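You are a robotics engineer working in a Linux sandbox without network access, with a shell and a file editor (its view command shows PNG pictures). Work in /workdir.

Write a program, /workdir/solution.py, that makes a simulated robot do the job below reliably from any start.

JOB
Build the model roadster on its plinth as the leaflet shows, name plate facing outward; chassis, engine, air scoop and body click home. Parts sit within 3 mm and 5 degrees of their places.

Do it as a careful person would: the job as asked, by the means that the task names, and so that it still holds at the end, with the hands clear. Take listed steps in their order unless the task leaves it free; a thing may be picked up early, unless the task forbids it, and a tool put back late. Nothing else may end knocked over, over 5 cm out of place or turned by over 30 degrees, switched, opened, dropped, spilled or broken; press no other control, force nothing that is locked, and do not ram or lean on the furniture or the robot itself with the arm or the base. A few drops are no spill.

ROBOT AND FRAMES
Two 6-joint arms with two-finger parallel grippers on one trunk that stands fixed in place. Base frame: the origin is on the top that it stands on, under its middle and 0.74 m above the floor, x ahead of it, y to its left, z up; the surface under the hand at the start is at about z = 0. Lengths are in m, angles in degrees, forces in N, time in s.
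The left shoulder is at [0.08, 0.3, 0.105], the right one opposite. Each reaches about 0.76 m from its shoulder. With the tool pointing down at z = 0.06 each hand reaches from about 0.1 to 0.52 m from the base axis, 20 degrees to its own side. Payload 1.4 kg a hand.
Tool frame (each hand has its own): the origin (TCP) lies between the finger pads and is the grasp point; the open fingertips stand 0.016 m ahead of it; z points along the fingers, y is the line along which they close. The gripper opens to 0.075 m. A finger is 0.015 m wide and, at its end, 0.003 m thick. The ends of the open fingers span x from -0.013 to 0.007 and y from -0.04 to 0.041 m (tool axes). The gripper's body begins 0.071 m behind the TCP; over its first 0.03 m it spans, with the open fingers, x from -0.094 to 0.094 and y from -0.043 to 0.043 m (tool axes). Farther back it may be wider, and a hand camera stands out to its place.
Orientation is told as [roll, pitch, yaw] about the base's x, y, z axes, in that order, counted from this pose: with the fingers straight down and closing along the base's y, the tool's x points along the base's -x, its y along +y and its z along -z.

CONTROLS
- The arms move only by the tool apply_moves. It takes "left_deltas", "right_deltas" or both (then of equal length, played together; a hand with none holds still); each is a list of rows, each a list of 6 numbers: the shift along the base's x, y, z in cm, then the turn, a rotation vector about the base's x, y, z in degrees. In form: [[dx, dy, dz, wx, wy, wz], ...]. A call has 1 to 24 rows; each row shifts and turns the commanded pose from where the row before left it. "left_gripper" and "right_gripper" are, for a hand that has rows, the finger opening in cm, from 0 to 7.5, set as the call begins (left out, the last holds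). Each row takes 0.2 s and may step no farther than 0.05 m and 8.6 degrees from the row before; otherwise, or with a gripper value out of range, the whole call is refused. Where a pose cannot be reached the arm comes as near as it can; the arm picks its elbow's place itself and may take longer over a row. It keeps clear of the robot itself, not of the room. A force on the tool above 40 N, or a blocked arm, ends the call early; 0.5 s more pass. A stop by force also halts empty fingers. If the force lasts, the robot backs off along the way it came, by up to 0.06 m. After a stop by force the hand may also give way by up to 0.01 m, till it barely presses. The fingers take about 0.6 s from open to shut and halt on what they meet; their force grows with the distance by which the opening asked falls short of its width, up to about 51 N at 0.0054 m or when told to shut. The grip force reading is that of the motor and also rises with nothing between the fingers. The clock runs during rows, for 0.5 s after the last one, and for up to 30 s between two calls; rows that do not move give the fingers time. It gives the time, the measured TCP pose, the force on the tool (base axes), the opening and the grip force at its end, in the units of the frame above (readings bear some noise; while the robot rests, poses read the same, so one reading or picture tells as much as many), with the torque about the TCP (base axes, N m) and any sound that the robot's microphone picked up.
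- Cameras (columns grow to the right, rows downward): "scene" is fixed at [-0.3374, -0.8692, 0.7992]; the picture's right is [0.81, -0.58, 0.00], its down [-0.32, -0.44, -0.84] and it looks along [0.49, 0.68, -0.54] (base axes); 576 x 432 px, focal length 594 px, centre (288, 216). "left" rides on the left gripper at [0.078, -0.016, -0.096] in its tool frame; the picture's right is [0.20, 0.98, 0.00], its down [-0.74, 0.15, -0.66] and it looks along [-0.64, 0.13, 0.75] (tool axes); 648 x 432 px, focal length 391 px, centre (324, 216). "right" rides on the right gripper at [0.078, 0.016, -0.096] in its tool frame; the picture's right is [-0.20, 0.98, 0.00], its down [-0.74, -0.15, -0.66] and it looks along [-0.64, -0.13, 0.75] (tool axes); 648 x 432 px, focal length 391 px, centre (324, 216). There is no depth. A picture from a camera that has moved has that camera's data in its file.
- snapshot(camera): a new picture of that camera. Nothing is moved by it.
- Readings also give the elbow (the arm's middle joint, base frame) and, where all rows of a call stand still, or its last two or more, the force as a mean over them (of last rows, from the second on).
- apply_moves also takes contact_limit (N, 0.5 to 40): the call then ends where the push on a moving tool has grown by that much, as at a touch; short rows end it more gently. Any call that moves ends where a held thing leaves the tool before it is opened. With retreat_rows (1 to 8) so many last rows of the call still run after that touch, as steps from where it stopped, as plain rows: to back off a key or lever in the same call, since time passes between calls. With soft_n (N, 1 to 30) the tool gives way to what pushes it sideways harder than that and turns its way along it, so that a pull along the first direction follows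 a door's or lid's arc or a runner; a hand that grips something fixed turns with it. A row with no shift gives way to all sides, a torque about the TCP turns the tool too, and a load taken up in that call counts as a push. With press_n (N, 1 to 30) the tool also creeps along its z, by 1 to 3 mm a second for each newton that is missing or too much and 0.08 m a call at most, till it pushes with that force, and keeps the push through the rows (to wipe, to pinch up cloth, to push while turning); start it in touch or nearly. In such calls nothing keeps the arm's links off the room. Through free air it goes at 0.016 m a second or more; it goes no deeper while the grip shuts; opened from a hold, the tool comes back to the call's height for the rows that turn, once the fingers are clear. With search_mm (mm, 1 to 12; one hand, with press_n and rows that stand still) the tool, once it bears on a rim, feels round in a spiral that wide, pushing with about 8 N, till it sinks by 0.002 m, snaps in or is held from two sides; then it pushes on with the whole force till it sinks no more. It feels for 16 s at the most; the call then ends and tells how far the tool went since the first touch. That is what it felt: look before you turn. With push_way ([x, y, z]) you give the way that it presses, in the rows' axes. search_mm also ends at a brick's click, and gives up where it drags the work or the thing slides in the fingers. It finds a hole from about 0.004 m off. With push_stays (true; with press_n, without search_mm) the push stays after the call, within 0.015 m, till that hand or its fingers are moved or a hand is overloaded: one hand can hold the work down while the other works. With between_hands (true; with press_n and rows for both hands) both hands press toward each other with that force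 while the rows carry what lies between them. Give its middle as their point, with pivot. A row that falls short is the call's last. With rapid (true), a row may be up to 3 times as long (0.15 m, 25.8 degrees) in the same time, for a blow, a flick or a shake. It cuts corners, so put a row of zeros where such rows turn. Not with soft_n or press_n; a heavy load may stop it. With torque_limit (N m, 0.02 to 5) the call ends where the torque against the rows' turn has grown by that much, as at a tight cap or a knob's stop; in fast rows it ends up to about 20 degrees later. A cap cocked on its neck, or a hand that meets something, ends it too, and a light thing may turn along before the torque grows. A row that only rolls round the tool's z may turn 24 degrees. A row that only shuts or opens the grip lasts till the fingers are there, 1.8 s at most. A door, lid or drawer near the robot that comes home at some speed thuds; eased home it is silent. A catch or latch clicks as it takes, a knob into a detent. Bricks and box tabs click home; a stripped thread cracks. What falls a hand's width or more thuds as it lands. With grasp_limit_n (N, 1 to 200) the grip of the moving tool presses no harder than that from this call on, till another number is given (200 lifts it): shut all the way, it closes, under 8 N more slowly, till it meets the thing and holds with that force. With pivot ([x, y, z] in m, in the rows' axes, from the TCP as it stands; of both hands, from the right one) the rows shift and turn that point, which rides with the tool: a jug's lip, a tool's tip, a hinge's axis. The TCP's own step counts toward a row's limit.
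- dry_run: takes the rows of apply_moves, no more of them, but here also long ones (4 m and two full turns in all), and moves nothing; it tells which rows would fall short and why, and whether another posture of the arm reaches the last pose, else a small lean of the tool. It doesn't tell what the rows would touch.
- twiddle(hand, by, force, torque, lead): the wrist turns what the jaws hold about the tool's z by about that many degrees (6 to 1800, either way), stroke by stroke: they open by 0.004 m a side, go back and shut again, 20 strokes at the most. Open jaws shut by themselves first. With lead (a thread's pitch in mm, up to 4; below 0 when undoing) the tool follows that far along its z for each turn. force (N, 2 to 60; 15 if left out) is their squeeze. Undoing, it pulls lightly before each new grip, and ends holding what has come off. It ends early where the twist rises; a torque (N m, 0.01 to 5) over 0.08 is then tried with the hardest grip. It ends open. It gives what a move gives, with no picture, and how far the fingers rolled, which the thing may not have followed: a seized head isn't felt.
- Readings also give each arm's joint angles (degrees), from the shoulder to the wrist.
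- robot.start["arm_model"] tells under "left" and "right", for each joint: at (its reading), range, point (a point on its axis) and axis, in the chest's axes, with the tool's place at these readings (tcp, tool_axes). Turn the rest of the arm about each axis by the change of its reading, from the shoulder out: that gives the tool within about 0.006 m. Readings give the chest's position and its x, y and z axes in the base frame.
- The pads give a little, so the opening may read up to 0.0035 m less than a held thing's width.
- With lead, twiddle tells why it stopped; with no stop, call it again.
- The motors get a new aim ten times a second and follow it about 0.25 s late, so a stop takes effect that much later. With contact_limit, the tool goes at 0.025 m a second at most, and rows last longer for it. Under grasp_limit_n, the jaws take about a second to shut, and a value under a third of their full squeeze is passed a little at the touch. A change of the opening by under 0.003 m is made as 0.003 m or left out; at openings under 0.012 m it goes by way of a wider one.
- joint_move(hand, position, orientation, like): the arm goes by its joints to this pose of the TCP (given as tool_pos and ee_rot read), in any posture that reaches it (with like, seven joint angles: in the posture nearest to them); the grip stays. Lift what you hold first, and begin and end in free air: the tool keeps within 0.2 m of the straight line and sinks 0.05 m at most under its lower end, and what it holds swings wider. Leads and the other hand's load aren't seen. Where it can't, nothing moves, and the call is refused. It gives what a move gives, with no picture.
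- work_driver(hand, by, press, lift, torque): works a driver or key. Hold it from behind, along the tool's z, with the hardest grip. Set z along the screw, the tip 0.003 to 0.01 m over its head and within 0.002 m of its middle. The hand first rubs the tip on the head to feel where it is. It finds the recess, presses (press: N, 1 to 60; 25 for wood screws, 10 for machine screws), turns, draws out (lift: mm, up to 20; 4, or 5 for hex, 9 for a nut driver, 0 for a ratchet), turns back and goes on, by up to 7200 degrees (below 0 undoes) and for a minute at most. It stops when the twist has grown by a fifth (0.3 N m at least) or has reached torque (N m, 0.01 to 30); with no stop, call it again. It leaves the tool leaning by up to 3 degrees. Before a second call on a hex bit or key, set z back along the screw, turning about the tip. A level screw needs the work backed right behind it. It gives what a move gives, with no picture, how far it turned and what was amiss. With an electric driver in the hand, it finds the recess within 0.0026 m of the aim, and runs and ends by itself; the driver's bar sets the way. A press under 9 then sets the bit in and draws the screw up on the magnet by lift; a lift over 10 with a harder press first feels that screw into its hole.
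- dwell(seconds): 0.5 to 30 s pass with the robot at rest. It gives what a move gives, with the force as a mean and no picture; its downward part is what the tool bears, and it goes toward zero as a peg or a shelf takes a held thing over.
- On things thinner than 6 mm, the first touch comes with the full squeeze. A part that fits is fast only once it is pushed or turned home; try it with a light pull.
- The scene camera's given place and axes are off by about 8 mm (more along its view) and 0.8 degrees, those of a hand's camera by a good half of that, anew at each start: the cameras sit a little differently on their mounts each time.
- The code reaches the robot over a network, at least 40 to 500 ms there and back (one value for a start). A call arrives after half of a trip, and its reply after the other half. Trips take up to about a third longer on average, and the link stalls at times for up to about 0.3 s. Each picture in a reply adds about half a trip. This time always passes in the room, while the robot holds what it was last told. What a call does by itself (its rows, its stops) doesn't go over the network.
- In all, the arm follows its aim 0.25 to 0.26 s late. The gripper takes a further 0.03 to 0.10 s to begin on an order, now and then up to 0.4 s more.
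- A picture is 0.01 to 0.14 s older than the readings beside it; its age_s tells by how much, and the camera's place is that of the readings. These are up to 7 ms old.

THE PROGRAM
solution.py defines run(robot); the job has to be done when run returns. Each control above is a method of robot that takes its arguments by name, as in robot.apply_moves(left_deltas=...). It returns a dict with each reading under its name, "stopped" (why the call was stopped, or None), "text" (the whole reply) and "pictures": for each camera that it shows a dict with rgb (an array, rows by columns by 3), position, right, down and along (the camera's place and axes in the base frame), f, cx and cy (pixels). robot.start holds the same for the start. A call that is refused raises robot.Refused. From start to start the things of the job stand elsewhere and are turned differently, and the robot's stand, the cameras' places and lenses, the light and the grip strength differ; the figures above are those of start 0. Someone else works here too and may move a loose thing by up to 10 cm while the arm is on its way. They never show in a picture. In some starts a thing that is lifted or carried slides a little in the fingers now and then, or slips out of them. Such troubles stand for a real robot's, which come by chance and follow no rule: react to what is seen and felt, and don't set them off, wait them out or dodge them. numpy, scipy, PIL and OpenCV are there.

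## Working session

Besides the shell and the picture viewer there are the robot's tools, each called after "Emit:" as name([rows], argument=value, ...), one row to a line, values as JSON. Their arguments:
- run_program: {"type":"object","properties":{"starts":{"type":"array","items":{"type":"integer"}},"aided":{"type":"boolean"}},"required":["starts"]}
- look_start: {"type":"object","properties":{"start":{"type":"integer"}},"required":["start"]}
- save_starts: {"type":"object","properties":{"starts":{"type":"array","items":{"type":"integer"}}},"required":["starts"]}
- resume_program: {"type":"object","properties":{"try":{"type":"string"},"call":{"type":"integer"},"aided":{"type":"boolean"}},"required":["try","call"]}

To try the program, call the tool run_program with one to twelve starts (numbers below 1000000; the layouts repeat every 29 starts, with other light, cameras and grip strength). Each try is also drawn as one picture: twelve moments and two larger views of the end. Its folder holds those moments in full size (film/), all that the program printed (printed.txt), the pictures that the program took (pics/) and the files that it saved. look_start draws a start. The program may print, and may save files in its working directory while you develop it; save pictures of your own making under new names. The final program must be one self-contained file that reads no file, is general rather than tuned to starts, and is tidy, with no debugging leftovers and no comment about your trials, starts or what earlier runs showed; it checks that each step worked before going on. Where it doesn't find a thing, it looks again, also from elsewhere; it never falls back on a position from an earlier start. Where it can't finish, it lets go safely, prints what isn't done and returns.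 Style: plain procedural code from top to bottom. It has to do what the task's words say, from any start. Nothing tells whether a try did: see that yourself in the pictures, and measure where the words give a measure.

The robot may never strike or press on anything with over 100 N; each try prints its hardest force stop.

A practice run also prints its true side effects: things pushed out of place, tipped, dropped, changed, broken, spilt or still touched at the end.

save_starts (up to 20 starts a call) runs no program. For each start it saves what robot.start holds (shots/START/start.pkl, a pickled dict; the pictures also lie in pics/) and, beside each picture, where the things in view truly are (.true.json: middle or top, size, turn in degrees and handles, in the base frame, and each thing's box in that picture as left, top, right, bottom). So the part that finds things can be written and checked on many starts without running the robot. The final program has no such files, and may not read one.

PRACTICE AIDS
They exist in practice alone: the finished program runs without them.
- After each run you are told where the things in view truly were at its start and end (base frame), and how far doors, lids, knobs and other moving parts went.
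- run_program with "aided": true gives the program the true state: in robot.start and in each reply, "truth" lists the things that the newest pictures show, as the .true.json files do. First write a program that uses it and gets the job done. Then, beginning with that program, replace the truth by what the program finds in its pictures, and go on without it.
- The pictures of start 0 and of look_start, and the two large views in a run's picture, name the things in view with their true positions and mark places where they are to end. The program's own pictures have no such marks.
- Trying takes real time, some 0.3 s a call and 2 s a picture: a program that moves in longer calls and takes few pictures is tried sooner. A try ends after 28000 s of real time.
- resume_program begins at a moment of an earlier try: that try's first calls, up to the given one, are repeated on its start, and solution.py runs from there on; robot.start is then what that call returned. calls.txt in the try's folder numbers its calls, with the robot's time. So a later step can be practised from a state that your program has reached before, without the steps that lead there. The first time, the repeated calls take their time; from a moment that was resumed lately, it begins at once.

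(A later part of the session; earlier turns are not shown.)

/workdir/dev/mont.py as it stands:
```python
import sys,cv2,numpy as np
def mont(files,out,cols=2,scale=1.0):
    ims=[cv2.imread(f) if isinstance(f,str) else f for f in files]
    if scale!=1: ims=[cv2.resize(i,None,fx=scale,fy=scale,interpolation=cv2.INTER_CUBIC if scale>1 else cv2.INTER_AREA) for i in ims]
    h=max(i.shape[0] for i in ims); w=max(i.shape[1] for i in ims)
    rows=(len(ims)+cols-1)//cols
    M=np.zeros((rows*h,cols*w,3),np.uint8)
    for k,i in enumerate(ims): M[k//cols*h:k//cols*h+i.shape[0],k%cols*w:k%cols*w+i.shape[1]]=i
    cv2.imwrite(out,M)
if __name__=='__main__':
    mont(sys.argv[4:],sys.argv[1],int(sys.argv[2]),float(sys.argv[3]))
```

```bash
cd /workdir && cat src/60_find.py src/55_colour.py
```

```text
# ---------------------------------------------------------------- finding things

CHANCE = np.random.default_rng(1)
FIELD = np.mgrid[0.06:0.62:0.004, -0.54:0.54:0.004].transpose(1, 2, 0)


def new_thing(kind, T):
    return {"kind": kind, "model": KIT[kind], "pose": T, "built": None}


def bodies(things, but=()):
    return [(thing["model"], thing["pose"]) for thing in things if not any(thing is other for other in but)]


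def relief(things, all_of_them=False):
    """Height map, a mm to the cell, of what a loose part may lie on, or of all things."""
    heights = np.zeros((700, 1200), np.float32)
    solids = [carry(thing["pose"], corners) for thing in things if all_of_them or thing["built"] or thing["kind"] in FLOORS
              for corners in thing["model"]["solids"][: 1 if "board" in thing["kind"] and not all_of_them else None]]
    for corners in sorted(solids, key=lambda c: c[:, 2].max()):
        cv2.fillConvexPoly(heights, cv2.convexHull(np.rint(corners[:, 1::-1] / MM + (600, 0)).astype(np.int32)), corners[:, 2].max())
    return heights


def height_at(heights, points):
    cells = (points[..., :2] / MM + (0.5, 600.5)).astype(int)
    return heights[cells[..., 0].clip(0, 699), cells[..., 1].clip(0, 1199)]


def lowered(model, poses, heights):
    """The poses let down until they touch, and how far their weight is above the highest ground beneath."""
    feet = carry_each(poses, model["feet"])
    ground = height_at(heights, feet)
    poses = shifted(poses, (ground - feet[..., 2]).max(-1)[..., None] * UP)
    return poses, carry_each(poses, model["weight"])[..., 2] - ground.max(-1)


def likely_places(model, views, heights, count):
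    """Places on the table where the views agree on the model's main paint."""
    paint = np.bincount(model["paint"][model["paint"] != ANY]).argmax()
    size = np.ptp(model["corners"], axis=0)
    points = np.float32(np.dstack([FIELD, height_at(heights, FIELD) + min(size[2] / 2, 0.012)]))
    gains, telling = zip(*[evidence(view, points, paint) for view in views])
    heat = (np.sum(np.maximum(gains, -0.2), 0) / (np.sum(telling, 0) + 1)).clip(0).astype(np.float32)
    blur = np.median(size) / 0.012
    heat = cv2.GaussianBlur(heat, (0, 0), blur) - 0.7 * cv2.GaussianBlur(heat, (0, 0), 2 * model["radius"] / 0.006)
    peaks = np.argwhere((heat == cv2.dilate(heat, np.ones((9, 9)))) & (heat > max(0.3 * heat.max(), 0.005)))
    return [np.float64(points[i, j]) for i, j in sorted(peaks, key=lambda at: -heat[at[0], at[1]])[:count]]


def best_views(views, model, point, count):
    """The views that show most of what lies at this point, and largest."""
    cloud = point + np.vstack([np.zeros(3), np.eye(3), -np.eye(3)]) * model["radius"] * (0.7, 0.7, 0.2)
    worth = [view["telling"].take(pixel_of(view, cloud)).mean() ** 2 / np.linalg.norm(view["pose"][:3, 3] - point) for view in views]
    return [views[k] for k in np.argsort(worth)[::-1][:count] if worth[k] > 0.3]


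def climb(model, poses, views, heights, steps, keep, tilt=1.0, count=120, by_edges=False):
    """Shift and turn poses at random towards better scores, resting on the heights if any. Returns those kept, best first."""
    sitting = lowered(model, poses, np.zeros((700, 1200), np.float32))[1]
    for step in steps:
        moves = CHANCE.normal(size=(len(poses), 9, 6)) * step * np.r_[1, 1, 0.6, np.array([0.6 * tilt, 0.6 * tilt, 0.8]) / model["radius"]]
        moves[:, 0], moves[:, :3 if heights is None else 6, 3:5] = 0, 0
        R = Rotation.from_rotvec(moves[..., 3:].reshape(-1, 3)).as_matrix().reshape(-1, 9, 3, 3) @ poses[:, None, :3, :3]
        tried, raised = pose(R, carry_each(poses, model["middle"])[:, None] + moves[..., :3] - R @ model["middle"]), sitting[:, None]
        if heights is not None:
            tried, raised = lowered(model, tried, heights)
        total, shown = (score.reshape(-1, 9) for score in colour_scores(model, tried.reshape(-1, 4, 4), views, count))
        scores = total - 0.15 * shown * ((raised - sitting[:, None]) / MM).clip(0)
        if by_edges and step < 6 * MM:
            scores += 1.5 * edge_scores(model, tried.reshape(-1, 4, 4), views, 5 if step > 2 * MM else 2.5).reshape(-1, 9)
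        order = np.argsort(-scores.max(1))[: max(keep, int(0.7 * len(poses)))]
        poses, sitting = tried[order, scores.argmax(1)[order]], sitting[order]
    return poses


def like(model, T, near):
    """The pose that looks the same as T and is turned least from near."""
    options = T @ model["alike"]
    T = options[np.einsum("kij,ij->k", options[:, :3, :3], near[:3, :3]).argmax()]
    if model["round"] is not None:
        about = turn_of(T[:3, :3].T @ near[:3, :3])[model["round"]]
        T = T @ pose(spin(model["round"], about))
    return T


def gap_between(model, A, B):
    """Distance between the middles and angle between two poses of a model, its likenesses aside."""
    return apart(like(model, A, B) @ pose(p=model["middle"]), B @ pose(p=model["middle"]))


def lettering(view, T):
    """From -1 to 1, whether the view shows the dark line of letters where the name plate at this pose has it."""
    points = carry(T, np.array([[(x, -2, z) for x in np.arange(-21, 21, 0.5)] for z in (17, 12.3, 21.7)]) * MM)
    facing, seen = unit(T[:3, 3] - view["pose"][:3, 3]) @ T[:3, 1], in_view(view, points).all(0)
    if facing < 0.25 or seen.mean() < 0.4:
        return 0.0
    line, below, above = LOGS[view["rgb"][..., 0].take(pixel_of(view, points[:, seen]))].mean(1)
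    return facing * np.clip((min(below, above) - line - 0.025) / 0.025, -1, 1)


def red_dots(view, T):
    """From -1 to 1, whether the view shows the two red dots where the air scoop at this pose has them."""
    patch = [(0, 0, 0), (0, 1, 0), (0, -1, 0), (0, 0, 1), (0, 0, -1)]
    points = carry(T, (np.array([(11.2, y, z) for z in (10.5, 4.2) for y in both(3.1)])[:, None] + patch) * MM)
    facing = unit(view["pose"][:3, 3] - T[:3, 3]) @ T[:3, 0]
    if facing < 0.2 or not in_view(view, points).all():
        return 0.0
    redness = hues(view["rgb"].reshape(-1, 3)[pixel_of(view, points)])[..., 0].mean(1)
    return 2 * facing * np.clip((redness[:2].min() - redness[2:].max() - 0.04) / 0.2, -1, 1)


def merit(model, T, views, others):
    """How well the model at this pose shows in the views, by colours and edges, and in how many whole views."""
    total = shown = 0.0
    things = [(model, T)] + others
    telltale = np.bincount(model["paint"])[model["paint"]]
    telltale = np.sqrt(telltale.max() / telltale)
    for view in views:
        points, normals = carry(T, model["spot"][:500]), model["normal"][:500] @ T[:3, :3].T
        facing = (unit(view["pose"][:3, 3] - points) * normals).sum(1).clip(0) * 4 / len(points)
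        index = np.flatnonzero(facing)
        index = index[unhidden(view, points[index], things)]
        gain, telling = evidence(view, points[index], paints_facing(model["paint"][index], normals[index]))
        total += gain @ (facing[index] * telltale[index])
        shown += (0.5 + 0.5 * telling) @ facing[index]
        total += lettering(view, T) if model is KIT["name plate"] else red_dots(view, T) if model is KIT["air scoop"] else 0
        index = outline(view, model, T, things, 5000)
        if len(index) > 5:
            found = match_edges(view, carry(T, model["edge"][index]), model["way"][index] @ T[:3, :3].T, 1.2)[1]
            total += (found - 0.35) @ model["length"][index] / (3 * np.ptp(model["corners"], axis=0).sum()) * 2
    return total / (shown + 0.5), shown


def nearby(things, point, reach):
    return [(model, T) for model, T in things if np.linalg.norm(carry(T, model["middle"]) - point) < model["radius"] + reach]


def spreads_for(model):
    return (3, 1.5, 1) if model["radius"] < 0.04 else (6, 3, 1.5, 1)


def scenery(things, point, reach):
    """What a part near this point may lie on, and what may hide it."""
    return {"heights": relief(things), "clutter": relief(things, True),
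            "others": nearby(bodies([thing for thing in things if "board" not in thing["kind"]]), point, reach + 0.03)}


def laid_flat(model, T, scene):
    """The pose squared to the ground, if it is nearly so and the ground is level there; else None."""
    T = like(model, T, pose(spin(2, heading(T @ pose(spin(2, 90 * DEG))) - 90 * DEG))) if model["round"] == 1 else T
    axis = np.abs(T[2, :3]).argmax()
    R = turn(np.cross(T[:3, axis] * np.sign(T[2, axis]), UP)) @ T[:3, :3]
    flat = lowered(model, pose(R, carry(T, model["middle"]) - R @ model["middle"]), scene["heights"])[0]
    feet = carry(flat, model["feet"])[:, None] + spin(2, np.arange(4) * 90 * DEG)[:, 0] * 0.002
    level = np.ptp(height_at(scene["clutter"], feet)) < 0.5 * MM
    return flat if level and apart(flat, T)[1] < 9 * DEG and abs(flat[2, 3] - T[2, 3]) < 0.005 else None


def inside(things, point):
    """Whether a point lies within any of these things."""
    depths = [(depth_in(model, carry(inv(T), [point]))[0], model["hole"]) for model, T in things]
    return any(depth[~hole].min() < -MM and depth[hole].min(initial=1) > 0 for depth, hole in depths)


def judged(model, poses, views, scene, count, weights=None):
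    """The first few distinct poses laid on the views, as (merit, whole views, pose), best first. Square poses count as likelier."""
    found, begun = [], []
    for T in poses:
        if len(found) < count and all(d > 3 * MM or a > 15 * DEG for d, a in (gap_between(model, T, B) for B in begun)):
            begun.append(T)
            flat = laid_flat(model, T, scene)
            resting = belief((3, 3, 0.7), (2.5, 2.5, 8) if flat is None else (0.2, 0.2, 8))
            T = fit([(model, np.eye(4))], T if flat is None else flat, views, scene["others"], resting if weights is None else weights,
                    None, spreads_for(model), 200)[0]
            worth, shown = merit(model, T, views, scene["others"])
            likely = 0.03 * (T[2, 2] > 0.9) - 0.08 * (model["round"] != 1 and np.abs(T[2, :3]).max() < np.cos(6 * DEG))
            found.append((worth + likely - inside(scene["others"], carry(T, model["middle"])), shown, T))
    return sorted(found, key=lambda guess: -guess[0])


def racks_of(kind, things):
    return [thing["pose"] @ RACKS[kind] for thing in things if thing["kind"] == "coach board" and kind in RACKS]


def guesses(kind, point, views, things, scene, count, by_edges):
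    """Poses of a part that may lie at this point, as (merit, whole views, pose), best first."""
    model = KIT[kind]
    turns = (spin(2, np.arange(16) * 22.5 * DEG + CHANCE.uniform())[:, None] @ model["rests"][np.r_[0, 0, :len(model["rests"])]]).reshape(-1, 3, 3)
    anchors = (model["spot"][CHANCE.integers(len(model["spot"]), size=len(turns))] + model["middle"]) / 2
    begins = pose(turns, point - (turns @ anchors[..., None])[..., 0])
    racks = [T for T in racks_of(kind, things) if np.linalg.norm(T[:3, 3] - point) < 0.04]
    found = [(worth + 0.1, shown, T) for worth, shown, T in judged(model, racks, views, scene, 1, belief((3, 3, 0.7), 1))]
    ring = point + spin(2, np.arange(16) * 22.5 * DEG)[:, 0] * model["radius"] * np.resize((0.2, 0.6), (16, 1))
    cluttered = (height_at(scene["clutter"], ring) - height_at(scene["heights"], ring)).max() > 0.004
    for heights in [scene["heights"]] + [scene["clutter"]] * int(cluttered):
        poses = climb(model, begins, views, heights, np.geomspace(0.3 * model["radius"], 0.6 * MM, 9), 24, by_edges=by_edges)
        found += judged(model, poses, views, scene, count)
    return sorted(found, key=lambda guess: -guess[0])


def propped(model, poses, views, scene):
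    """Poses near these in which a part may lean on something, as (merit, whole views, pose), best first."""
    poses = climb(model, np.repeat(poses, 12, 0), views, None, np.geomspace(0.005, 0.6 * MM, 12), 6, 2.0, by_edges=True)
    return judged(model, poses, views, scene, 2, belief(2, 5))


def mistakable(model, T):
    """Poses in which the model's main piece fills about the same space as at T."""
    turns, low, high = Rotation.create_group("O").as_matrix(), model["solids"][0].min(0), model["solids"][0].max(0)
    turns = turns[np.abs(np.abs(turns) @ model["half"] - model["half"]).max(1) < 0.2 * model["half"].min() + 0.5 * MM]
    return T @ pose(turns, (low + high) / 2 - turns @ (low + high) / 2)


def spot_part(kind, pictures, things, in_vain):
    """The best guess at where a part lies, from pictures of the whole table, with its merit.

    A place counts the less, the more often it was looked at in vain.
    """
    model, heights = KIT[kind], relief(things)
    views = [backdrop(picture, things) for picture in pictures]
    found = [(-9.0, None)]
    for point in likely_places(model, views, heights, 3 + len(in_vain)) + [T[:3, 3] for T in racks_of(kind, things)]:
        chosen, scene = best_views(views, model, point, 4), scenery(things, point, model["radius"])
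        if chosen:
            options = guesses(kind, point, chosen, things, scene, 3, model["paints"][0] == CHROME)
            options += judged(model, mistakable(model, options[0][2]), chosen, scene, 8 * (kind == "air scoop"))
            found += [(worth - 0.3 * sum(np.linalg.norm(carry(T, model["middle"]) - place) < 0.025 for place in in_vain), T)
                      for worth, _, T in options]
    return max(found, key=lambda guess: guess[0])


def slab_of(kind):
    """The flat block that a board or the plinth chiefly is."""
    model = build([(KIT[kind]["solids"][0] / MM, list(PAINTS)[KIT[kind]["paints"][0]], "sharp")], 3)
    top = model["normal"][:, 2] > 0.5
    model.update({key: model[key][top] for key in ("spot", "normal", "paint")}, feet=model["corners"], weight=model["middle"])
    return model


def find_floors(arms, pictures):
    """Find the boards and the plinth, and from them the arms' errors."""
    flat = np.zeros((700, 1200), np.float32)
    views = [backdrop(picture, []) for picture in pictures]
    floors, sightings = [], []
    for kind, side, turns in zip(FLOORS, (1, -1, 0), ([-90], [-90], range(0, 180, 15))):
        slab = slab_of(kind)
        points = [p for p in likely_places(slab, views, flat, 4) if p[1] * side >= 0]
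        poses = np.array([pose(spin(2, a * DEG), p) for p in points for a in turns])
        T = climb(slab, poses, views, flat, np.geomspace(0.03, 0.003, 10), 3, 0, 300)[0]
        floors.append(dict(new_thing(kind, T), model=slab))
    for spreads in ((6, 3, 1.5), (6, 3, 1.5, 1), (2, 1, 1), (1.5, 1)):
        rough, sightings = not sightings, []
        for picture, view in zip(pictures, views):
            for floor in floors:
                model, T = floor["model"], floor["pose"]
                if in_view(picture, carry(T, model["spot"][:200])).mean() < 0.12:
                    continue
                if rough:
                    T = climb(model, np.array([T] * 3), [view], flat, np.geomspace(0.012, 0.001, 14), 2, 0, 800)[0]
                T, found, firmness = fit([(model, np.eye(4))], T, [picture], (), belief(8, 2), None, spreads, 400)
                if found > 0.45:
                    sightings.append(sighting(picture, floor, T, firmness))
        calibrate(arms, sightings, 6)
        for picture in pictures:
            picture["pose"] = tool_at(picture["arm"], picture["angles"]) @ picture["arm"]["mount"]
        if spreads == (2, 1, 1):
            for floor, count in zip(floors, (2, 4, 2)):
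                face_floor(floor, pictures, count)
    return floors, sightings


def face_floor(floor, pictures, count):
    """Tell from its fittings which of its likely ways round a board or the plinth lies."""
    model, middle = KIT[floor["kind"]], floor["model"]["middle"]

    def fittings_found(T):
        found = []
        for picture in pictures:
            index = outline(picture, model, T, [(model, T)])
            index = index[model["piece"][index] > 0]
            if len(index):
                found += list(match_edges(picture, carry(T, model["edge"][index]), model["way"][index] @ T[:3, :3].T, 1.5)[1])
        return np.mean(found or 0)

    turns = spin(2, np.arange(count) * 2 * np.pi / count)
    floor.update(model=model, pose=max(floor["pose"] @ pose(turns, middle - turns @ middle), key=fittings_found))


def find_leaflet(pictures, floors):
    """Stand the leaflet where it covers the most pixels of paper and the fewest of table."""
    eyes, rays, gains = [], [], []
    for view in (backdrop(picture, floors) for picture in pictures):
        pixels = np.argwhere(view["telling"][::14, ::14])[:, ::-1] * 14
        rays.append(sight(view, pixels))
        eyes.append(np.broadcast_to(view["pose"][:3, 3], rays[-1].shape))
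        gains.append(evidence(view, eyes[-1] + rays[-1], list(PAINTS).index("paper"))[0])
    eyes, rays, gains = map(np.concatenate, (eyes, rays, gains))
    options = []
    for yaw in np.radians([-12, -6, 0, 6, 12]):
        axes = spin(2, yaw) @ spin(1, LEAN)
        eye, ray = eyes @ axes, rays @ axes
        for x in np.arange(0.3, 0.62, 0.006):
            foot = np.array([x, 0, 0]) @ spin(1, LEAN)
            hits = eye - foot + ray * (foot[0] - eye[:, [0]]) / np.maximum(ray[:, [0]], 1e-3)
            sums, ends = np.histogram(hits[:, 1], 200, (-0.5, 0.5), weights=gains * (hits[:, 2] > 0))
            covered = np.convolve(sums, np.ones(84), "valid")
            options.append((covered.max(), x, ends[covered.argmax() + 42], yaw))
    _, x, y, yaw = max(options)
    T = pose(spin(2, yaw)) @ pose(p=(x, y, 0))
    return new_thing("leaflet", fit([(KIT["leaflet"], np.eye(4))], T, pictures, (), belief((6, 6, 0.2), (0.1, 0.1, 3)), None, (6, 3, 1.5), 300)[0])


# ---------------------------------------------------------------- colours

HUES = (np.arange(-1.6, 1.3, 0.0125), np.arange(-0.35, 1.6, 0.0125), np.arange(-2.8, 1, 0.15))
LOGS = np.log(np.arange(256) + 6.0).astype(np.float32)
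ANY, CHROME = map(list(PAINTS).index, ("any", "chrome"))


def paint_tables():
    """For each paint the log likelihood of each colour, in twentieths. Chrome may look just like the table."""
    a, b, light = np.meshgrid(*[h.astype(np.float32) for h in HUES], indexing="ij", sparse=True)
    tables = []
    for run, spread, (low, high) in PAINTS.values():
        run = np.array(run, np.float32)
        line = np.vstack([run] + [np.linspace(p, q, 30) for p, q in zip(run, run[1:])])
        off = ((a - line[:, 0]) ** 2 + (b - line[:, 1]) ** 2).min(2, keepdims=True)
        variance = spread ** 2 + (0.008 * np.exp(-light)) ** 2
        area = 2 * np.pi * variance + np.linalg.norm(np.diff(run, axis=0), axis=1).sum() * np.sqrt(2 * np.pi * variance)
        shade = np.exp(-0.5 * ((light - light.clip(low, high)) / 0.2) ** 2) / (high - low + 0.5)
        tables.append((20 * np.log((1 + off / variance / 8) ** -5 / area * shade + 0.05)).clip(-127, 127).astype(np.int8).ravel())
    tables[CHROME] = np.maximum(tables[CHROME], tables[0])
    return np.array(tables)


LIKELY = paint_tables()


def hues(rgb):
    logs = LOGS[rgb]
    return np.stack([logs[..., 0] - logs[..., 1], logs[..., 1] - logs[..., 2], logs[..., 1]], -1)


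def find_grey(arm, pictures):
    """Find how this camera shows the table: the commonest colour on it."""
    points = np.mgrid[0.08:0.6:0.008, -0.55:0.55:0.008, :1].reshape(3, -1).T
    seen = np.vstack([hues(cv2.blur(p["rgb"], (5, 5)).reshape(-1, 3)[pixel_of(p, points[in_view(p, points)])]) for p in pictures])
    counts, a, b = np.histogram2d(seen[:, 0], seen[:, 1], 80, [(-0.2, 0.2)] * 2)
    i, j = np.unravel_index(cv2.GaussianBlur(counts, (0, 0), 2).argmax(), counts.shape)
    arm["grey"] = np.median(seen[np.hypot(seen[:, 0] - a[i], seen[:, 1] - b[j]) < 0.03], 0)


def colour_codes(picture):
    """For each pixel its place in the paint tables."""
    if "codes" not in picture:
        relative = hues(cv2.GaussianBlur(picture["rgb"], (0, 0), 0.9)) - picture["arm"]["grey"]
        index = [np.rint((relative[..., k] - h[0]) / (h[1] - h[0])).astype(np.int32) for k, h in enumerate(HUES)]
        picture["codes"] = np.ravel_multi_index(index, [len(h) for h in HUES], mode="clip").astype(np.int32)
    return picture["codes"]


def fill(image, picture, corners, value):
    """Paint the outline of a convex shape."""
    pixels, depth = project(picture, corners)
    if depth.min() <= 0.02:
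        ends = corners[depth > 0.02, None], corners[None, depth <= 0.02]
        far, near = (carry(inv(picture["pose"]), end)[..., 2:] for end in ends)
        cuts = ends[0] + (ends[1] - ends[0]) * (far - 0.02) / (far - near)
        pixels = project(picture, np.vstack([ends[0][:, 0], cuts.reshape(-1, 3)]))[0]
    if len(pixels):
        cv2.fillConvexPoly(image, cv2.convexHull(np.rint(pixels).astype(np.int32)), value)


def backdrop(picture, things):
    """The picture with how well the table and these things alone explain its colours, and where that tells anything."""
    labels = np.full(picture["free"].shape, ANY, np.uint8)
    fill(labels, picture, block((20, 680), both(600), (0, 0)) * MM, 0)
    covers = np.zeros((len(PAINTS),) + labels.shape, np.uint8)
    for thing in things:
        model = thing["model"]
        for corners, paint in zip(model["solids"], model["paints"][~model["hole"]]):
            if thing["kind"] in FLOORS:
                fill(labels, picture, carry(thing["pose"], corners), int(paint))
            else:
                fill(covers[paint if thing["built"] and paint != CHROME else ANY], picture, carry(thing["pose"], corners), 1)
    codes, brush = colour_codes(picture), np.ones((5, 5), np.uint8)
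    usual = LIKELY.take(codes + labels * np.int32(LIKELY.shape[1]))
    rims = cv2.morphologyEx(labels, cv2.MORPH_GRADIENT, brush) > 0
    usual[rims] = LIKELY[:3, codes[rims]].max(0)
    for paint in np.flatnonzero(covers[:ANY].any((1, 2))):
        covered = cv2.dilate(covers[paint], brush) > 0
        usual[covered] = np.maximum(usual[covered], LIKELY[paint, codes[covered]])
    return dict(picture, usual=usual, telling=picture["free"] & (labels != ANY) & (cv2.dilate(covers[ANY], brush) == 0))


def evidence(view, points, paints):
    """From -1 to 1, how much better the paints explain the colours at these points than the backdrop does."""
    at = pixel_of(view, points)
    gain = LIKELY.take(view["codes"].take(at) + np.int32(paints * LIKELY.shape[1])).astype(np.int16) - view["usual"].take(at)
    telling = view["telling"].take(at)
    return gain.clip(-50, 50) / np.float32(50) * (telling & (paints != ANY)), telling


def paints_facing(paints, normals):
    """Chrome shows its own colour only where it faces up; elsewhere it mirrors what is round it."""
    return np.where((paints == CHROME) & (normals[..., 2] < 0.7), ANY, paints)


def colour_scores(model, poses, views, count=120):
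    """For many poses the evidence of the model's paints, and how many whole views of it that rests on."""
    index = np.flatnonzero(model["paint"] != ANY)[:count]
    R, p = poses[:, :3, :3].astype(np.float32), poses[:, None, :3, 3].astype(np.float32)
    points = model["spot"][index].astype(np.float32) @ R.transpose(0, 2, 1) + p
    normals = model["normal"][index].astype(np.float32) @ R.transpose(0, 2, 1)
    total, shown, paints = np.zeros(len(poses)), np.zeros(len(poses)), paints_facing(model["paint"][index], normals)
    for view in views:
        to_eye = unit(view["pose"][:3, 3] - carry_each(poses, model["middle"])).astype(np.float32)
        facing = np.maximum(normals @ to_eye[:, :, None], 0)[..., 0] * (4 / len(index))
        gain, telling = evidence(view, points, paints)
        total += (gain * facing).sum(1)
        shown += (telling * facing).sum(1)
    return total, shown


def edge_map(picture, blur):
    """For each pixel the edges round it, as a complex number whose angle is twice that of their normal."""
    maps = picture.setdefault("edges", {})
    if blur not in maps:
        x, y = (cv2.Sobel(picture["tone"], cv2.CV_32F, *way, scale=1 / 2048) for way in ((1, 0), (0, 1)))
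        squares = np.dstack([(x * x - y * y).sum(2), (2 * x * y).sum(2)])
        squares *= (picture["free"] / (np.hypot(squares[..., 0], squares[..., 1]) + 6))[..., None]
        maps[blur] = cv2.GaussianBlur(squares * blur, (0, 0), blur).view(np.complex64)
    return maps[blur]


def edge_scores(model, poses, views, blur):
    """For many poses how well the model's outline runs along edges in the views."""
    index = np.flatnonzero(~model["hole"][model["piece"]])
    every = 1 + len(index) // 500
    edge, way, left, right, crease, length = (model[key][index[::every]] for key in ("edge", "way", "left", "right", "crease", "length"))
    total, R = np.zeros(len(poses)), poses[:, :3, :3].astype(np.float32)
    for view in views:
        to_eye = np.einsum("kji,kj->ki", R, unit(view["pose"][:3, 3] - carry_each(poses, model["middle"])))
        a, b = to_eye @ left.T, to_eye @ right.T
        k, e = np.nonzero((a * b < 0) | crease & (np.minimum(a, b) > 0.05))
        points, ways = np.einsum("kij,kj->ki", R[k], edge[e]) + poses[k, :3, 3], np.einsum("kij,kj->ki", R[k], way[e])
        along = (project(view, points + ways * MM)[0] - project(view, points)[0]) @ (1, -1j)
        match = -(edge_map(view, blur).take(pixel_of(view, points)) * along ** 2).real / (np.abs(along) ** 2 + 0.1)
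        total += np.bincount(k, match * length[e], len(poses))
    return total * every / (3 * np.ptp(model["corners"], axis=0).sum())
```

```bash
cd /workdir && cat dev/p5.py dev/p4.py dev/lib.py dev/tail.py dev/ed.py; ls dev runs | head -150
```

```text
from lib import *
import time
run_,n=sys.argv[1],int(sys.argv[2]);d,w,pics=restore(run_,n)
th=[t for t in w['things'] if t['kind']==d['kind'] and not t['built']][0];th['pose']=d['T']
step=[s for s in STEPS if s[0]==d['kind']][-1];goal=place_for(w,step)
G,W,B,C=grasps_of(th['kind'])
print(len(G))
for nm,T,built in(('src',th['pose'],False),('goal',goal,True)):
  for arm in w['arms']:
    c=reach_costs(arm,T@G);idx=np.flatnonzero(np.isfinite(c))
    out=[]
    for g in idx[np.argsort(c[idx])][:7]:
        tool=T@G[g];things=bodies(w['things'],[th]);coming=angles_for(arm,np.array([backed(tool,by) for by in np.linspace(0,STAND_OFF,5)]))
        op=min(W[g]+(.006 if built else .009),.075)
        P=carry(tool,finger_points(op));gs={t['kind']:round(float(gaps([(t['model'],t['pose'])],P,.02).min()/MM),1) for t in w['things'] if t is not th}
        k=min(gs,key=gs.get)
        out.append(f"g{g} c{c[g]:.1f} st{stance(w,arm,th,T,G[g],W[g],built)[0]:.1f} room{room(w,arm,coming,op,things).min()/MM:.1f} {k[:5]}{gs[k]}")
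    print(nm,arm['hand'],len(idx),' | '.join(out))
t=time.time();leg=plan(w,th,goal);print(leg and (leg['arm']['hand'],leg['final'],leg['cost']),time.time()-t)
from lib import *
import json,time
def layout(s):
    seen={}
    for s2 in (s,s+29):
      for f in glob.glob(f'../shots/{s2}/pics/*.true.json'):
        for t in json.load(open(f))['things']:
            if t['name'] in NAMES: seen[t['name']+str(np.round(t['centre'],2))]=dict(t,kind=NAMES[t['name']])
    for d in RUNS:
        if int(d.split('start')[1])==s:
            for t in survey_data(d)[2]: seen[t['name']+str(np.round(t['centre'],2))]=t
    things=[]
    for t in seen.values():
        m=KIT[t['kind']]
        if t['kind']=='leaflet': T=leaflet_pose(t)
        elif t['tilt']>45:
            rs=[R for R in m['rests'] if abs(R[2,2])<.3];R=rz(t['yaw']*DEG)@rs[s%len(rs)];T=pose(R,t['centre']-R@m['middle'])
        else: T=truth_pose(t,m)
        things.append(dict(new_thing(t['kind'],T),tilt=t['tilt']))
    H=relief(things)
    for th in things:
        if th['tilt']>45: th['pose']=lowered(th['model'],th['pose'][None],H)[0][0]
    return things
def fake_world(things):
    arms=[dict(hand=h,side=SIDES[h],errors=np.zeros(24),opening=.075,barred=[],load=None) for h in SIDES]
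    for a in arms: a['angles']=mirrored(a,PARK)
    return dict(arms=arms,things=things)
if __name__=='__main__':
  for s in map(int,sys.argv[1:]):
    things=layout(s);W=fake_world(things);P=[t for t in things if t['kind']=='plinth'][0]['pose'];line='';t0=time.time()
    for kind,on,place,depth,click in STEPS:
        th=[t for t in things if t['kind']==kind and not t['built']]
        if not th: line+=' ?';continue
        th=th[0];goal=P@pose(p=np.array(place)*MM);line+=' '+kind[:4]+('*' if th['tilt']>45 else '')+':'
        for k in range(4):
            leg=plan(W,th,goal)
            if leg is None: line+='NONE';break
            tl=lambda T:int(np.arccos(np.clip(-(T@leg['grasp'])[2,2],-1,1))/DEG)
            line+=f"{leg['arm']['hand'][0].upper()}{tl(th['pose'])}/{tl(leg['target'])}"+(f"({leg['cost']:.0f})" if leg['cost']>5 else '')
            th['pose']=leg['target']
            if leg['final']: break
        th['pose']=goal;th['built']=True
    print(s,f'{time.time()-t0:.0f}s',line,flush=True)
import sys,pickle,glob,os
sys.path.insert(0,'/workdir/dev')
for f in sorted(glob.glob('/workdir/src/*.py')): exec(compile(open(f).read(),f,'exec'))
from mont import mont
rx=lambda a:spin(0,a);ry=lambda a:spin(1,a);rz=lambda a:spin(2,a)
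np.set_printoptions(precision=3,suppress=True,linewidth=200)
def rundir(run): return sorted(glob.glob(f'/workdir/runs/{run}*'))[0]
def load(run,k): return pickle.load(open(rundir(run)+f'/snap{k:03d}.pkl','rb'))
def nsnap(run): return len(glob.glob(rundir(run)+'/snap*.pkl'))
def mkpic(d,cam=None):
    cam=cam or d['cam'];p=d['pictures'][cam]
    R=Rotation.from_matrix(np.c_[p['right'],p['down'],p['along']]).as_matrix()
    rgb=p['rgb'];tone=cv2.GaussianBlur((np.sqrt(rgb/255.)*255*256).astype(np.uint16),(0,0),0.6)
    free=np.zeros(rgb.shape[:2],bool);free[3:-3,3:-3]=True
    if cam!='scene':
        m=np.zeros(rgb.shape[:2],np.uint8)
        polys=[[(195,140),(245,160),(275,432),(0,432),(0,380)],[(410,105),(460,110),(648,290),(648,432),(460,432)],[(0,360),(648,360),(648,432),(0,432)]]
        for q in polys: cv2.fillPoly(m,[np.array(q)],1)
        if cam=='left': m=m[:,::-1]
        free&=m==0
    return dict(pose=pose(R,p['position']),f=p['f'],centre=np.array([p['cx']-.5,p['cy']-.5]),rgb=rgb,tone=tone,free=free,grain=1.0,cam=cam,d=d)
def truth(d,name):
    return [t for t in d['truth'] if t['name']==name]
def overlay(pic,things,scale=2,crop=True,pad=15,rot=True,others=(),text=None):
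    im=(255*(pic['rgb'][:,:,::-1]/255.)**.7).astype(np.uint8)
    P=[project(pic,carry(T,m['edge'][outline(pic,m,T,list(things)+list(others),3000)]))[0] for m,T in things]
    A=np.vstack(P) if P else np.zeros((0,2))
    x0=y0=0
    if crop and len(A):
        x0,y0=np.maximum(A.min(0)-pad,0).astype(int);x1,y1=(A.max(0)+pad).astype(int);im=im[y0:y1,x0:x1]
    if scale>20: scale=scale/max(im.shape[:2])
    im=cv2.resize(im,None,fx=scale,fy=scale,interpolation=cv2.INTER_CUBIC)
    cols=[(0,255,0),(255,0,255),(0,255,255),(255,255,0),(0,0,255),(255,128,0)]
    for k,p in enumerate(P):
        for u,v in ((p-[x0,y0]+.5)*scale-.5): cv2.circle(im,(int(round(u*16)),int(round(v*16))),10 if scale>2.5 else 4,cols[k%6],-1,cv2.LINE_8 if scale<=2.5 else cv2.LINE_AA,4)
    if rot and pic['cam']!='scene': im=cv2.rotate(im,cv2.ROTATE_180)
    if text is not None: cv2.putText(im,str(text),(3,15),0,.5,(0,0,0),3);cv2.putText(im,str(text),(3,15),0,.5,(0,255,255))
    return im
def rectify(pic,T,xr,yr,res=6,grid=10):
    # plane z=0 of T, ranges in mm
    xs=np.arange(xr[0],xr[1],1/res);ys=np.arange(yr[1],yr[0],-1/res)
    X,Y=np.meshgrid(xs,ys);P=carry(T,np.stack([X,Y,0*X],-1)*MM)
    im=sample(np.ascontiguousarray(pic['rgb'][:,:,::-1]),project(pic,P)[0]);im=(255*(im/255.)**.7).astype(np.uint8)
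    for x in range(int(np.ceil(xr[0]/grid))*grid,int(xr[1]),grid):
        u=int((x-xr[0])*res);im[::4,u]=(0,255,255);cv2.putText(im,str(x),(u+1,10),0,.35,(0,255,0))
    for y in range(int(np.ceil(yr[0]/grid))*grid+grid*(yr[0]%grid==0),int(yr[1]),grid):
        v=int((yr[1]-y)*res);im[v,::4]=(0,255,255);cv2.putText(im,str(y),(1,v-1),0,.35,(0,255,0))
    return im

NAMES={'model plinth':'plinth','thin-tyred axle':'front axle','fat-tyred axle':'rear axle','model radiator':'radiator','bucket seat':'seat','spare wheel':'spare wheel','model windscreen':'windscreen','name plate':'name plate','model chassis':'chassis','model engine':'engine','air scoop':'air scoop','roadster body':'body','chassis parts board':'chassis board','coach parts board':'coach board','roadster leaflet':'leaflet'}
def survey_data(d):
    D=pickle.load(open(d+'/data.pkl','rb'));tr={}
    for r in D:
        r['shot']['rgb']=cv2.imdecode(r['shot']['rgb'],1)
        for t in r['truth'] or []:
            if t['name'] in NAMES: tr[(t['name'],tuple(np.round(t['centre'],2)))]=dict(t,kind=NAMES[t['name']])
    arms={r['hand']:dict(hand=r['hand'],side=SIDES[r['hand']],errors=np.zeros(24),read_mount=r['read_mount'],mount=r['read_mount'],white=None) for r in D}
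    return D,arms,list(tr.values())
def truth_pose(t,M):
    R=rz(t['yaw']*DEG);return pose(R,np.array(t['centre'])-R@M['middle'])
SC=np.r_[[MM]*3,[DEG]*3]
def calibrated(d):
    D,arms,tr=survey_data(d);cal,marks=pickle.load(open(d+'/truecal.pkl','rb'))
    for h,(e,m) in cal.items(): arms[h].update(errors=e,mount=m)
    pics=[dict(new_picture(arms[r['hand']],r['shot'],r['opening']),cam=r['hand'],r=r) for r in D]
    MID={'plinth':[0,-.0075,0],'chassis board':[0,0,0],'coach board':[0,0,0]};A=[];B=[]
    for t in tr:
        if t['kind'] in MID: A.append(t['centre'][:2]);B.append(carry(marks[t['kind']],MID[t['kind']])[:2])
    A=np.array(A);B=np.array(B);a=A-A.mean(0);b=B-B.mean(0);yaw=np.arctan2((a[:,0]*b[:,1]-a[:,1]*b[:,0]).sum(),(a*b).sum())
    G=pose(rz(yaw));G[:2,3]=B.mean(0)-G[:2,:2]@A.mean(0)
    return arms,tr,pics,marks,G
RUNS=sorted(glob.glob('/workdir/runs/009*')+glob.glob('/workdir/runs/010*'))
def leaflet_pose(t):
    R=rz((t['yaw']+90)*DEG);return pose(R,np.array([*t['centre'][:2],0])-R@[.0965,0,0])
def sample(image, pixels):
    """Image values at pixels given as rows by columns by 2."""
    pixels = np.asarray(pixels, np.float32)
    return cv2.remap(image, pixels[..., 0], pixels[..., 1], cv2.INTER_LINEAR, borderMode=cv2.BORDER_REPLICATE)


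def note(*a): pass
def restore(run,n):
    d=pickle.load(open(rundir(run)+f'/o/{n:03d}.pkl','rb'));things=[dict(t,model=KIT[t['kind']]) for t in d['things']]
    arms={h:dict(hand=h,side=s,errors=USUAL_ERRORS,opening=.075,load=None,barred=[],bias=np.zeros(6)) for h,s in SIDES.items()}
    for h,e in d.get('errors',{}).items(): arms[h]['errors']=e
    for a in arms.values(): a['angles']=a['aim']=mirrored(a,PARK)
    pics=[]
    for p in d['pics']:
        a=arms[p['hand']];a.update(grey=p['grey'],mount=p['mount']);rgb=cv2.imdecode(p['rgb'],1)
        q=dict(p,arm=a,rgb=rgb,grain=1.0,tone=cv2.GaussianBlur(TONES[rgb],(0,0),0.6),cam=p['hand']);q['free']=beside_gripper(q);pics.append(q)
    return d,dict(arms=list(arms.values()),things=things,plinth=things[2],in_vain=[]),pics
import json
def run_pics(run,n):
    """all hand pictures of a run, with the calibration of dump n"""
    d,w,_=restore(run,n);rd=rundir(run);out=[]
    for k in sorted(glob.glob(rd+'/o/*.pkl')):
        e=pickle.load(open(k,'rb'))
        for p in e['pics']:
            a=w['arms'][p['hand']=='right'];a.update(grey=p['grey'],mount=p['mount'])
        if all('grey' in a for a in w['arms']): break
    for a in w['arms']:
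        j=json.load(open(rd+f"/pics/000_{a['hand']}.json"));s=a['side']
        st=pickle.load(open(f"/workdir/shots/{rd.split('start')[-1]}/start.pkl",'rb'))
        a['read_mount']=inv(read_pose(st,a['hand']))@camera_pose(st['pictures'][a['hand']])
        a.setdefault('mount',a['read_mount']);a.setdefault('grey',w['arms'][0].get('grey'))
    def get(f):
        a=w['arms'][f.endswith('right.png')];j=json.load(open(f[:-3]+'json'));rgb=cv2.imread(f)[:,:,::-1].copy()
        ang=solve(a['side'],camera_pose(j)@inv(a['read_mount']))
        p=dict(arm=a,angles=ang,opening=.075,rgb=rgb,f=j['f'],centre=np.array([j['cx'],j['cy']])-.5,pose=tool_at(a,ang)@a['mount'],tone=cv2.GaussianBlur(TONES[rgb],(0,0),.6),cam=a['hand']);p['free']=beside_gripper(p);return p
    return w,[f for f in sorted(glob.glob(rd+'/pics/*.png')) if 'scene' not in f][2:],get


# ======== dev
import pickle,time,os
np.set_printoptions(precision=1,suppress=True,linewidth=200)
SC=np.r_[[MM]*3,[DEG]*3]
_L=open('log.txt','w');_n=[0];_W={}
def log(*a):
    r=_W.get('robot');print(f"[{_W.get('calls',0)} {time.process_time():.0f}s]",*a,file=_L,flush=True)
def draw(pic,things,others=(),size=420,pad=25):
    im=(255*(pic['rgb'][:,:,::-1]/255.)**.7).astype(np.uint8)
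    P=[project(pic,carry(T,m['edge'][outline(pic,m,T,list(things)+list(others),1200)]))[0] for m,T in things]
    A=np.vstack([project(pic,carry(T,m['corners']))[0] for m,T in things]).clip(0,(647,431))
    x0,y0=np.maximum(A.min(0)-pad,0).astype(int);x1,y1=(A.max(0)+pad).astype(int);im=im[y0:y1,x0:x1]
    sc=size/max(im.shape[:2]);im=cv2.resize(im,None,fx=sc,fy=sc,interpolation=cv2.INTER_CUBIC)
    for k,p in enumerate(P):
        for u,v in ((p-[x0,y0]+.5)*sc-.5): cv2.circle(im,(int(u*16),int(v*16)),6,[(0,255,0),(255,0,255),(0,255,255),(255,255,0)][k%4],-1,cv2.LINE_8,4)
    return cv2.rotate(im,cv2.ROTATE_180)
def save(tag,im):
    _n[0]+=1;os.makedirs('o',exist_ok=True);cv2.putText(im,f'{_n[0]} {tag}',(3,14),0,.45,(0,0,0),3);cv2.putText(im,f'{_n[0]} {tag}',(3,14),0,.45,(0,255,255));cv2.imwrite(f'o/{_n[0]:03d}.jpg',im,[1,92]);return f'#{_n[0]}'
def slim(p): return dict({k:p[k] for k in('pose','f','centre','opening','angles')},rgb=cv2.imencode('.png',p['rgb'])[1],hand=p['arm']['hand'],grey=p['arm']['grey'],mount=p['arm']['mount'])
def dump(**k):
    k['errors']={a['hand']:a['errors'] for a in _W['world']['arms']};k['things']=[{a:b for a,b in t.items() if a!='model'} for t in _W['world']['things']];pickle.dump(k,open(f'o/{_n[0]:03d}.pkl','wb'))
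def odd(text): return [l for l in text.split('\n') if l and not l.startswith(('left_','right_','clock','chest')) and 'allow a turn' not in l and 'stops so far' not in l and 'every row is in reach' not in l]
def where(m,T): return (carry(T,m['middle'])/MM).round(),'yaw',round(heading(T)/DEG),'up',T[2,:3].round(2).tolist()
def note(tag,*a):
    if tag=='inspect':
        th,views,found,raw=a;T=found[0][2];ims=[draw(v,[(th['model'],T)],size=260,pad=12) for v in views]
        s=save(th['kind'],np.hstack([np.pad(i,((0,262-i.shape[0]),(0,2),(0,0))) for i in ims]));dump(tag=tag,kind=th['kind'],pics=[slim(v) for v in raw],T=T,T0=th['pose'])
        log('inspect',th['kind'],s,*where(th['model'],T),[(round(float(w),2),int(gap_between(th['model'],B,T)[1]/DEG)) for w,_,B in found[:4]],round(found[0][1],1))
    elif tag=='refit':
        things,pic,T,found,others=a;D=T@inv(things[0]['pose']);s=save('refit '+things[0]['kind'],draw(pic,[(t['model'],D@t['pose']) for t in things],others,600 if things[0]['kind']=='plinth' else 420));dump(tag=tag,pics=[slim(pic)],T=T,kinds=[t['kind'] for t in things])
        log('  refit',things[0]['kind'],s,round(found,2),between(things[0]['pose'],T)/SC)
    elif tag=='load':
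        th,pics,T,found,d,others,tool,held,bite=a;ims=[draw(p,[(th['model'],T)],others,pad=45) for p in pics];s=save('load',np.hstack([np.pad(i,((0,422-i.shape[0]),(0,2),(0,0))) for i in ims]));dump(tag=tag,pics=[slim(p) for p in pics],T=T,kind=th['kind'],tool=tool,held=held,bite=bite);log('  load'+'2'*(len(pics)>1),s,round(found,2),d/SC)
    elif tag=='gripped': log('  gripped',round(a[0]['opening']/MM,1),'of',round(a[1]['width']/MM,1),between(np.eye(4),a[2])/SC)
    elif tag=='hover': log('  hover',a[0]/SC)
    elif tag=='down': log('  down',a[2],int(a[3]),a[1]/SC,round(a[0]['opening']/MM,1))
    elif tag=='survey': _W['world']=a[0];log('survey',[(t['kind'][:5],*(middle_of(t)[:2]/MM).round().astype(int).tolist()) for t in a[0]['things'] if not t['built']])
    elif tag=='plan':
        th,leg=a;tl=lambda T:int(np.arccos(np.clip(-(T@leg['grasp'])[2,2],-1,1))/DEG)
        log('PLAN',th['kind'],*(['none'] if leg is None else [leg['arm']['hand'],'final' if leg['final'] else ('lay-by',where(th['model'],leg['target'])),'width',round(leg['width']/MM),'tilt',tl(th['pose']),tl(leg['target']),'cost',round(float(leg['cost']),1)]))
    elif tag=='check':
        world,th,pics,goal,fs=a;s=save('check',draw(pics[-1],[(th['model'],th['pose'])],bodies(car_of(world))));dump(tag=tag,pics=[slim(p) for p in pics],T=th['pose'],kind=th['kind'],goal=goal)
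        log('  check',s,[round(float(f),2) for f in fs],between(goal,like(th['model'],th['pose'],goal))/SC)
    else: log(tag,*a)
class Proxy:
    def __init__(s,r): s.r=r;s.start=r.start;s.Refused=r.Refused
    def __getattr__(s,n):
        def f(*a,**k):
            r=getattr(s.r,n)(*a,**k);_W['calls']=_W.get('calls',0)+1
            _W['pics']=_W.get('pics',0)+(n=='snapshot')
            if _W['pics']>280: raise StopIteration
            if n!='snapshot' and (odd(r['text']) or r['stopped']): log('   !!',odd(r['text']),r['stopped'])
            if r.get('truth'): _W['truth']=r['truth']
            return r
        return f
_run=run
def run(robot):
    try: _run(Proxy(robot))
    except StopIteration: log('CAPPED')
    except Exception:
        import traceback;log(traceback.format_exc());raise
    log('END',_W['pics']);cv2.imwrite('end.jpg',robot.snapshot(camera='scene')['pictures']['scene']['rgb'][:,:,::-1])
def sub(path, old, new):
    path='/workdir/'+path; s=open(path).read(); assert s.count(old)==1,(path,old,s.count(old)); open(path,'w').write(s.replace(old,new))
def subfn(path,name,new):
    import re
    path='/workdir/'+path; s=open(path).read(); i=s.index('def '+name+'('); m=re.search(r'\n\n\n(?=\S)|\n\n(?=[A-Z])|\Z',s[i:])
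    j=i+m.start(); open(path,'w').write(s[:i]+new.strip('\n')+(s[j:] if s[j:] else '\n'))
dev:
b1.py
b2.py
b3.py
b4.py
base.py
body.pkl
bodyviews.pkl
c1.py
cal1.py
chassisviews.pkl
chassisviews2.pkl
colours.pkl
d1.py
dims.py
e1.py
e2.py
e3.py
e4.py
e5.py
ed.py
engineviews.pkl
f1.py
f2.py
f3.py
f4.py
fatviews.pkl
h1.py
h2.py
h3.py
h5.py
j1.py
k1.py
k2.py
k3.py
kin0.py
lib.py
m2.py
m_board.py
m_body.py
m_chassis.py
m_small.py
mont.py
p1.py
p2.py
p3.py
p4.py
p5.py
plateviews.pkl
plinthviews.pkl
probe.py
q.py
radiatorviews.pkl
s1.py
s2.py
s3.py
s4.py
s5.py
s6.py
s7.py
s8.py
s9.py
scoopviews.pkl
screenviews.pkl
seatviews.pkl
shapefit.py
show.py
solution_keep.py
spareviews.pkl
src_017
src_022
src_025
survey_pick.py
t1.py
tab.py
tail.py
thinviews.pkl
v1.py
x_dry.py
x_fric.py
x_play.py
x_search.py
x_search2.py
x_survey.py

runs:
002_start1
004_start22
005_start22
006_start14
007_start18
007_start24
008_start24
009_start1
010_start0
010_start12
010_start17
010_start19
010_start2
010_start4
011_start0
012_start0
013_start0
014_start0
015_start0
016_start0
016_start5
017_start0
017_start11
017_start3
017_start5
017_start6
017_start9
018_start6
019_start0
019_start6
020_start0
020_start6
021_start6
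022_start1
022_start10
022_start12
022_start17
022_start18
022_start2
022_start4
022_start9
023_start0
024_start18
025_start0
025_start10
025_start17
025_start18
025_start2
025_start21
025_start22
025_start25
025_start3
025_start9
```

```bash
cd /workdir/dev && python p5.py 025_start18 37; python show.py 025_start18 1200 420 37; grep -v "every row" ../runs/025_start18/log.txt | head -8; grep -c "" ../runs/025_start18/log.txt; cat show.py
```

```text
239
src left 15 g167 c0.1 stinf room-7.3 leafl-7.3 | g215 c0.1 stinf room-0.7 chass-0.7 | g214 c0.1 stinf room-0.7 chass-0.6 | g168 c0.1 stinf room-14.3 leafl-14.3 | g166 c0.2 stinf room-2.3 leafl-2.3 | g213 c0.2 stinf room-0.6 chass-0.6 | g216 c0.3 stinf room-0.8 chass-0.8
src right 0 
goal left 32 g132 c0.1 st0.0 room8.2 engin8.2 | g84 c0.1 st1.8 room1.3 engin1.3 | g83 c0.1 st3.2 room1.3 engin1.3 | g131 c0.1 st0.5 room8.3 engin8.3 | g113 c0.1 st0.0 room8.9 engin8.9 | g133 c0.2 st0.0 room8.2 engin8.2 | g85 c0.2 st2.1 room1.1 engin1.1
goal right 18 g35 c0.2 st2.6 room1.1 engin1.1 | g133 c0.2 st0.6 room8.2 engin8.2 | g36 c0.4 stinf room1.3 engin1.3 | g34 c0.5 st2.3 room1.0 engin1.0 | g134 c0.5 st0.0 room9.0 engin9.0 | g132 c0.9 stinf room8.2 engin8.2 | g33 c1.0 st2.5 room0.8 engin0.8
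None 2.3731672763824463
[40 22s] survey [('chass', 370, 343), ('coach', 352, -211), ('plint', 356, 86), ('leafl', 613, 41), ('chass', 300, 339), ('body', 284, -234), ('rear ', 375, 283), ('front', 375, 407), ('engin', 488, 410), ('radia', 499, 263), ('name ', 439, -242), ('spare', 371, -274), ('seat', 387, -96), ('seat', 467, -231), ('winds', 417, -140), ('air s', 251, 381)]
[50 23s] inspect rear axle #1 [377. 282.  23.] yaw -180 up [-0.01, 0.0, 1.0] [(1.56, 0), (0.11, 13), (-0.17, 87)] 2.7
[50 25s] PLAN rear axle left final width 6 tilt 0 14 cost 0.4
[52 25s]   refit rear axle #2 0.74 [-1.9  0.9  1.2  0.6  0.1  0.1]
[56 25s]   gripped 4.5 of 6.0 [ 0.1 -0.4  0.6 -0.1 -0.1  0.1]
[59 25s]   load #3 0.75 [-0.5  0.3 -0.2 -0.   0.9 -0.4]
[63 26s]   load #4 0.7 [ 0.1  0.1 -0.1 -0.1 -0.  -0.1]
[63 26s]   refit plinth #5 0.7 [-0.1 -0.9  0.4  0.1 -0.2 -0. ]
148
import sys,glob,cv2,numpy as np
# show.py run cols size n...   overlay pictures of a run
r,cols,size=sys.argv[1],int(sys.argv[2]),int(sys.argv[3]);d=sorted(glob.glob(f'/workdir/runs/{r}'))[0]
ims=[cv2.imread(f'{d}/o/{int(n):03d}.jpg') for n in sys.argv[4:]]
ims=[cv2.resize(i,None,fx=size/i.shape[0],fy=size/i.shape[0],interpolation=cv2.INTER_AREA) for i in ims]
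rows=[[]]
for i in ims:
    if sum(j.shape[1] for j in rows[-1])+i.shape[1]>cols and rows[-1]: rows.append([])
    rows[-1].append(i)
rows=[np.hstack(r) for r in rows];w=max(r.shape[1] for r in rows)
cv2.imwrite('/tmp/a.png',np.vstack([np.pad(r,((0,2),(0,w-r.shape[1]),(0,0))) for r in rows]))
```

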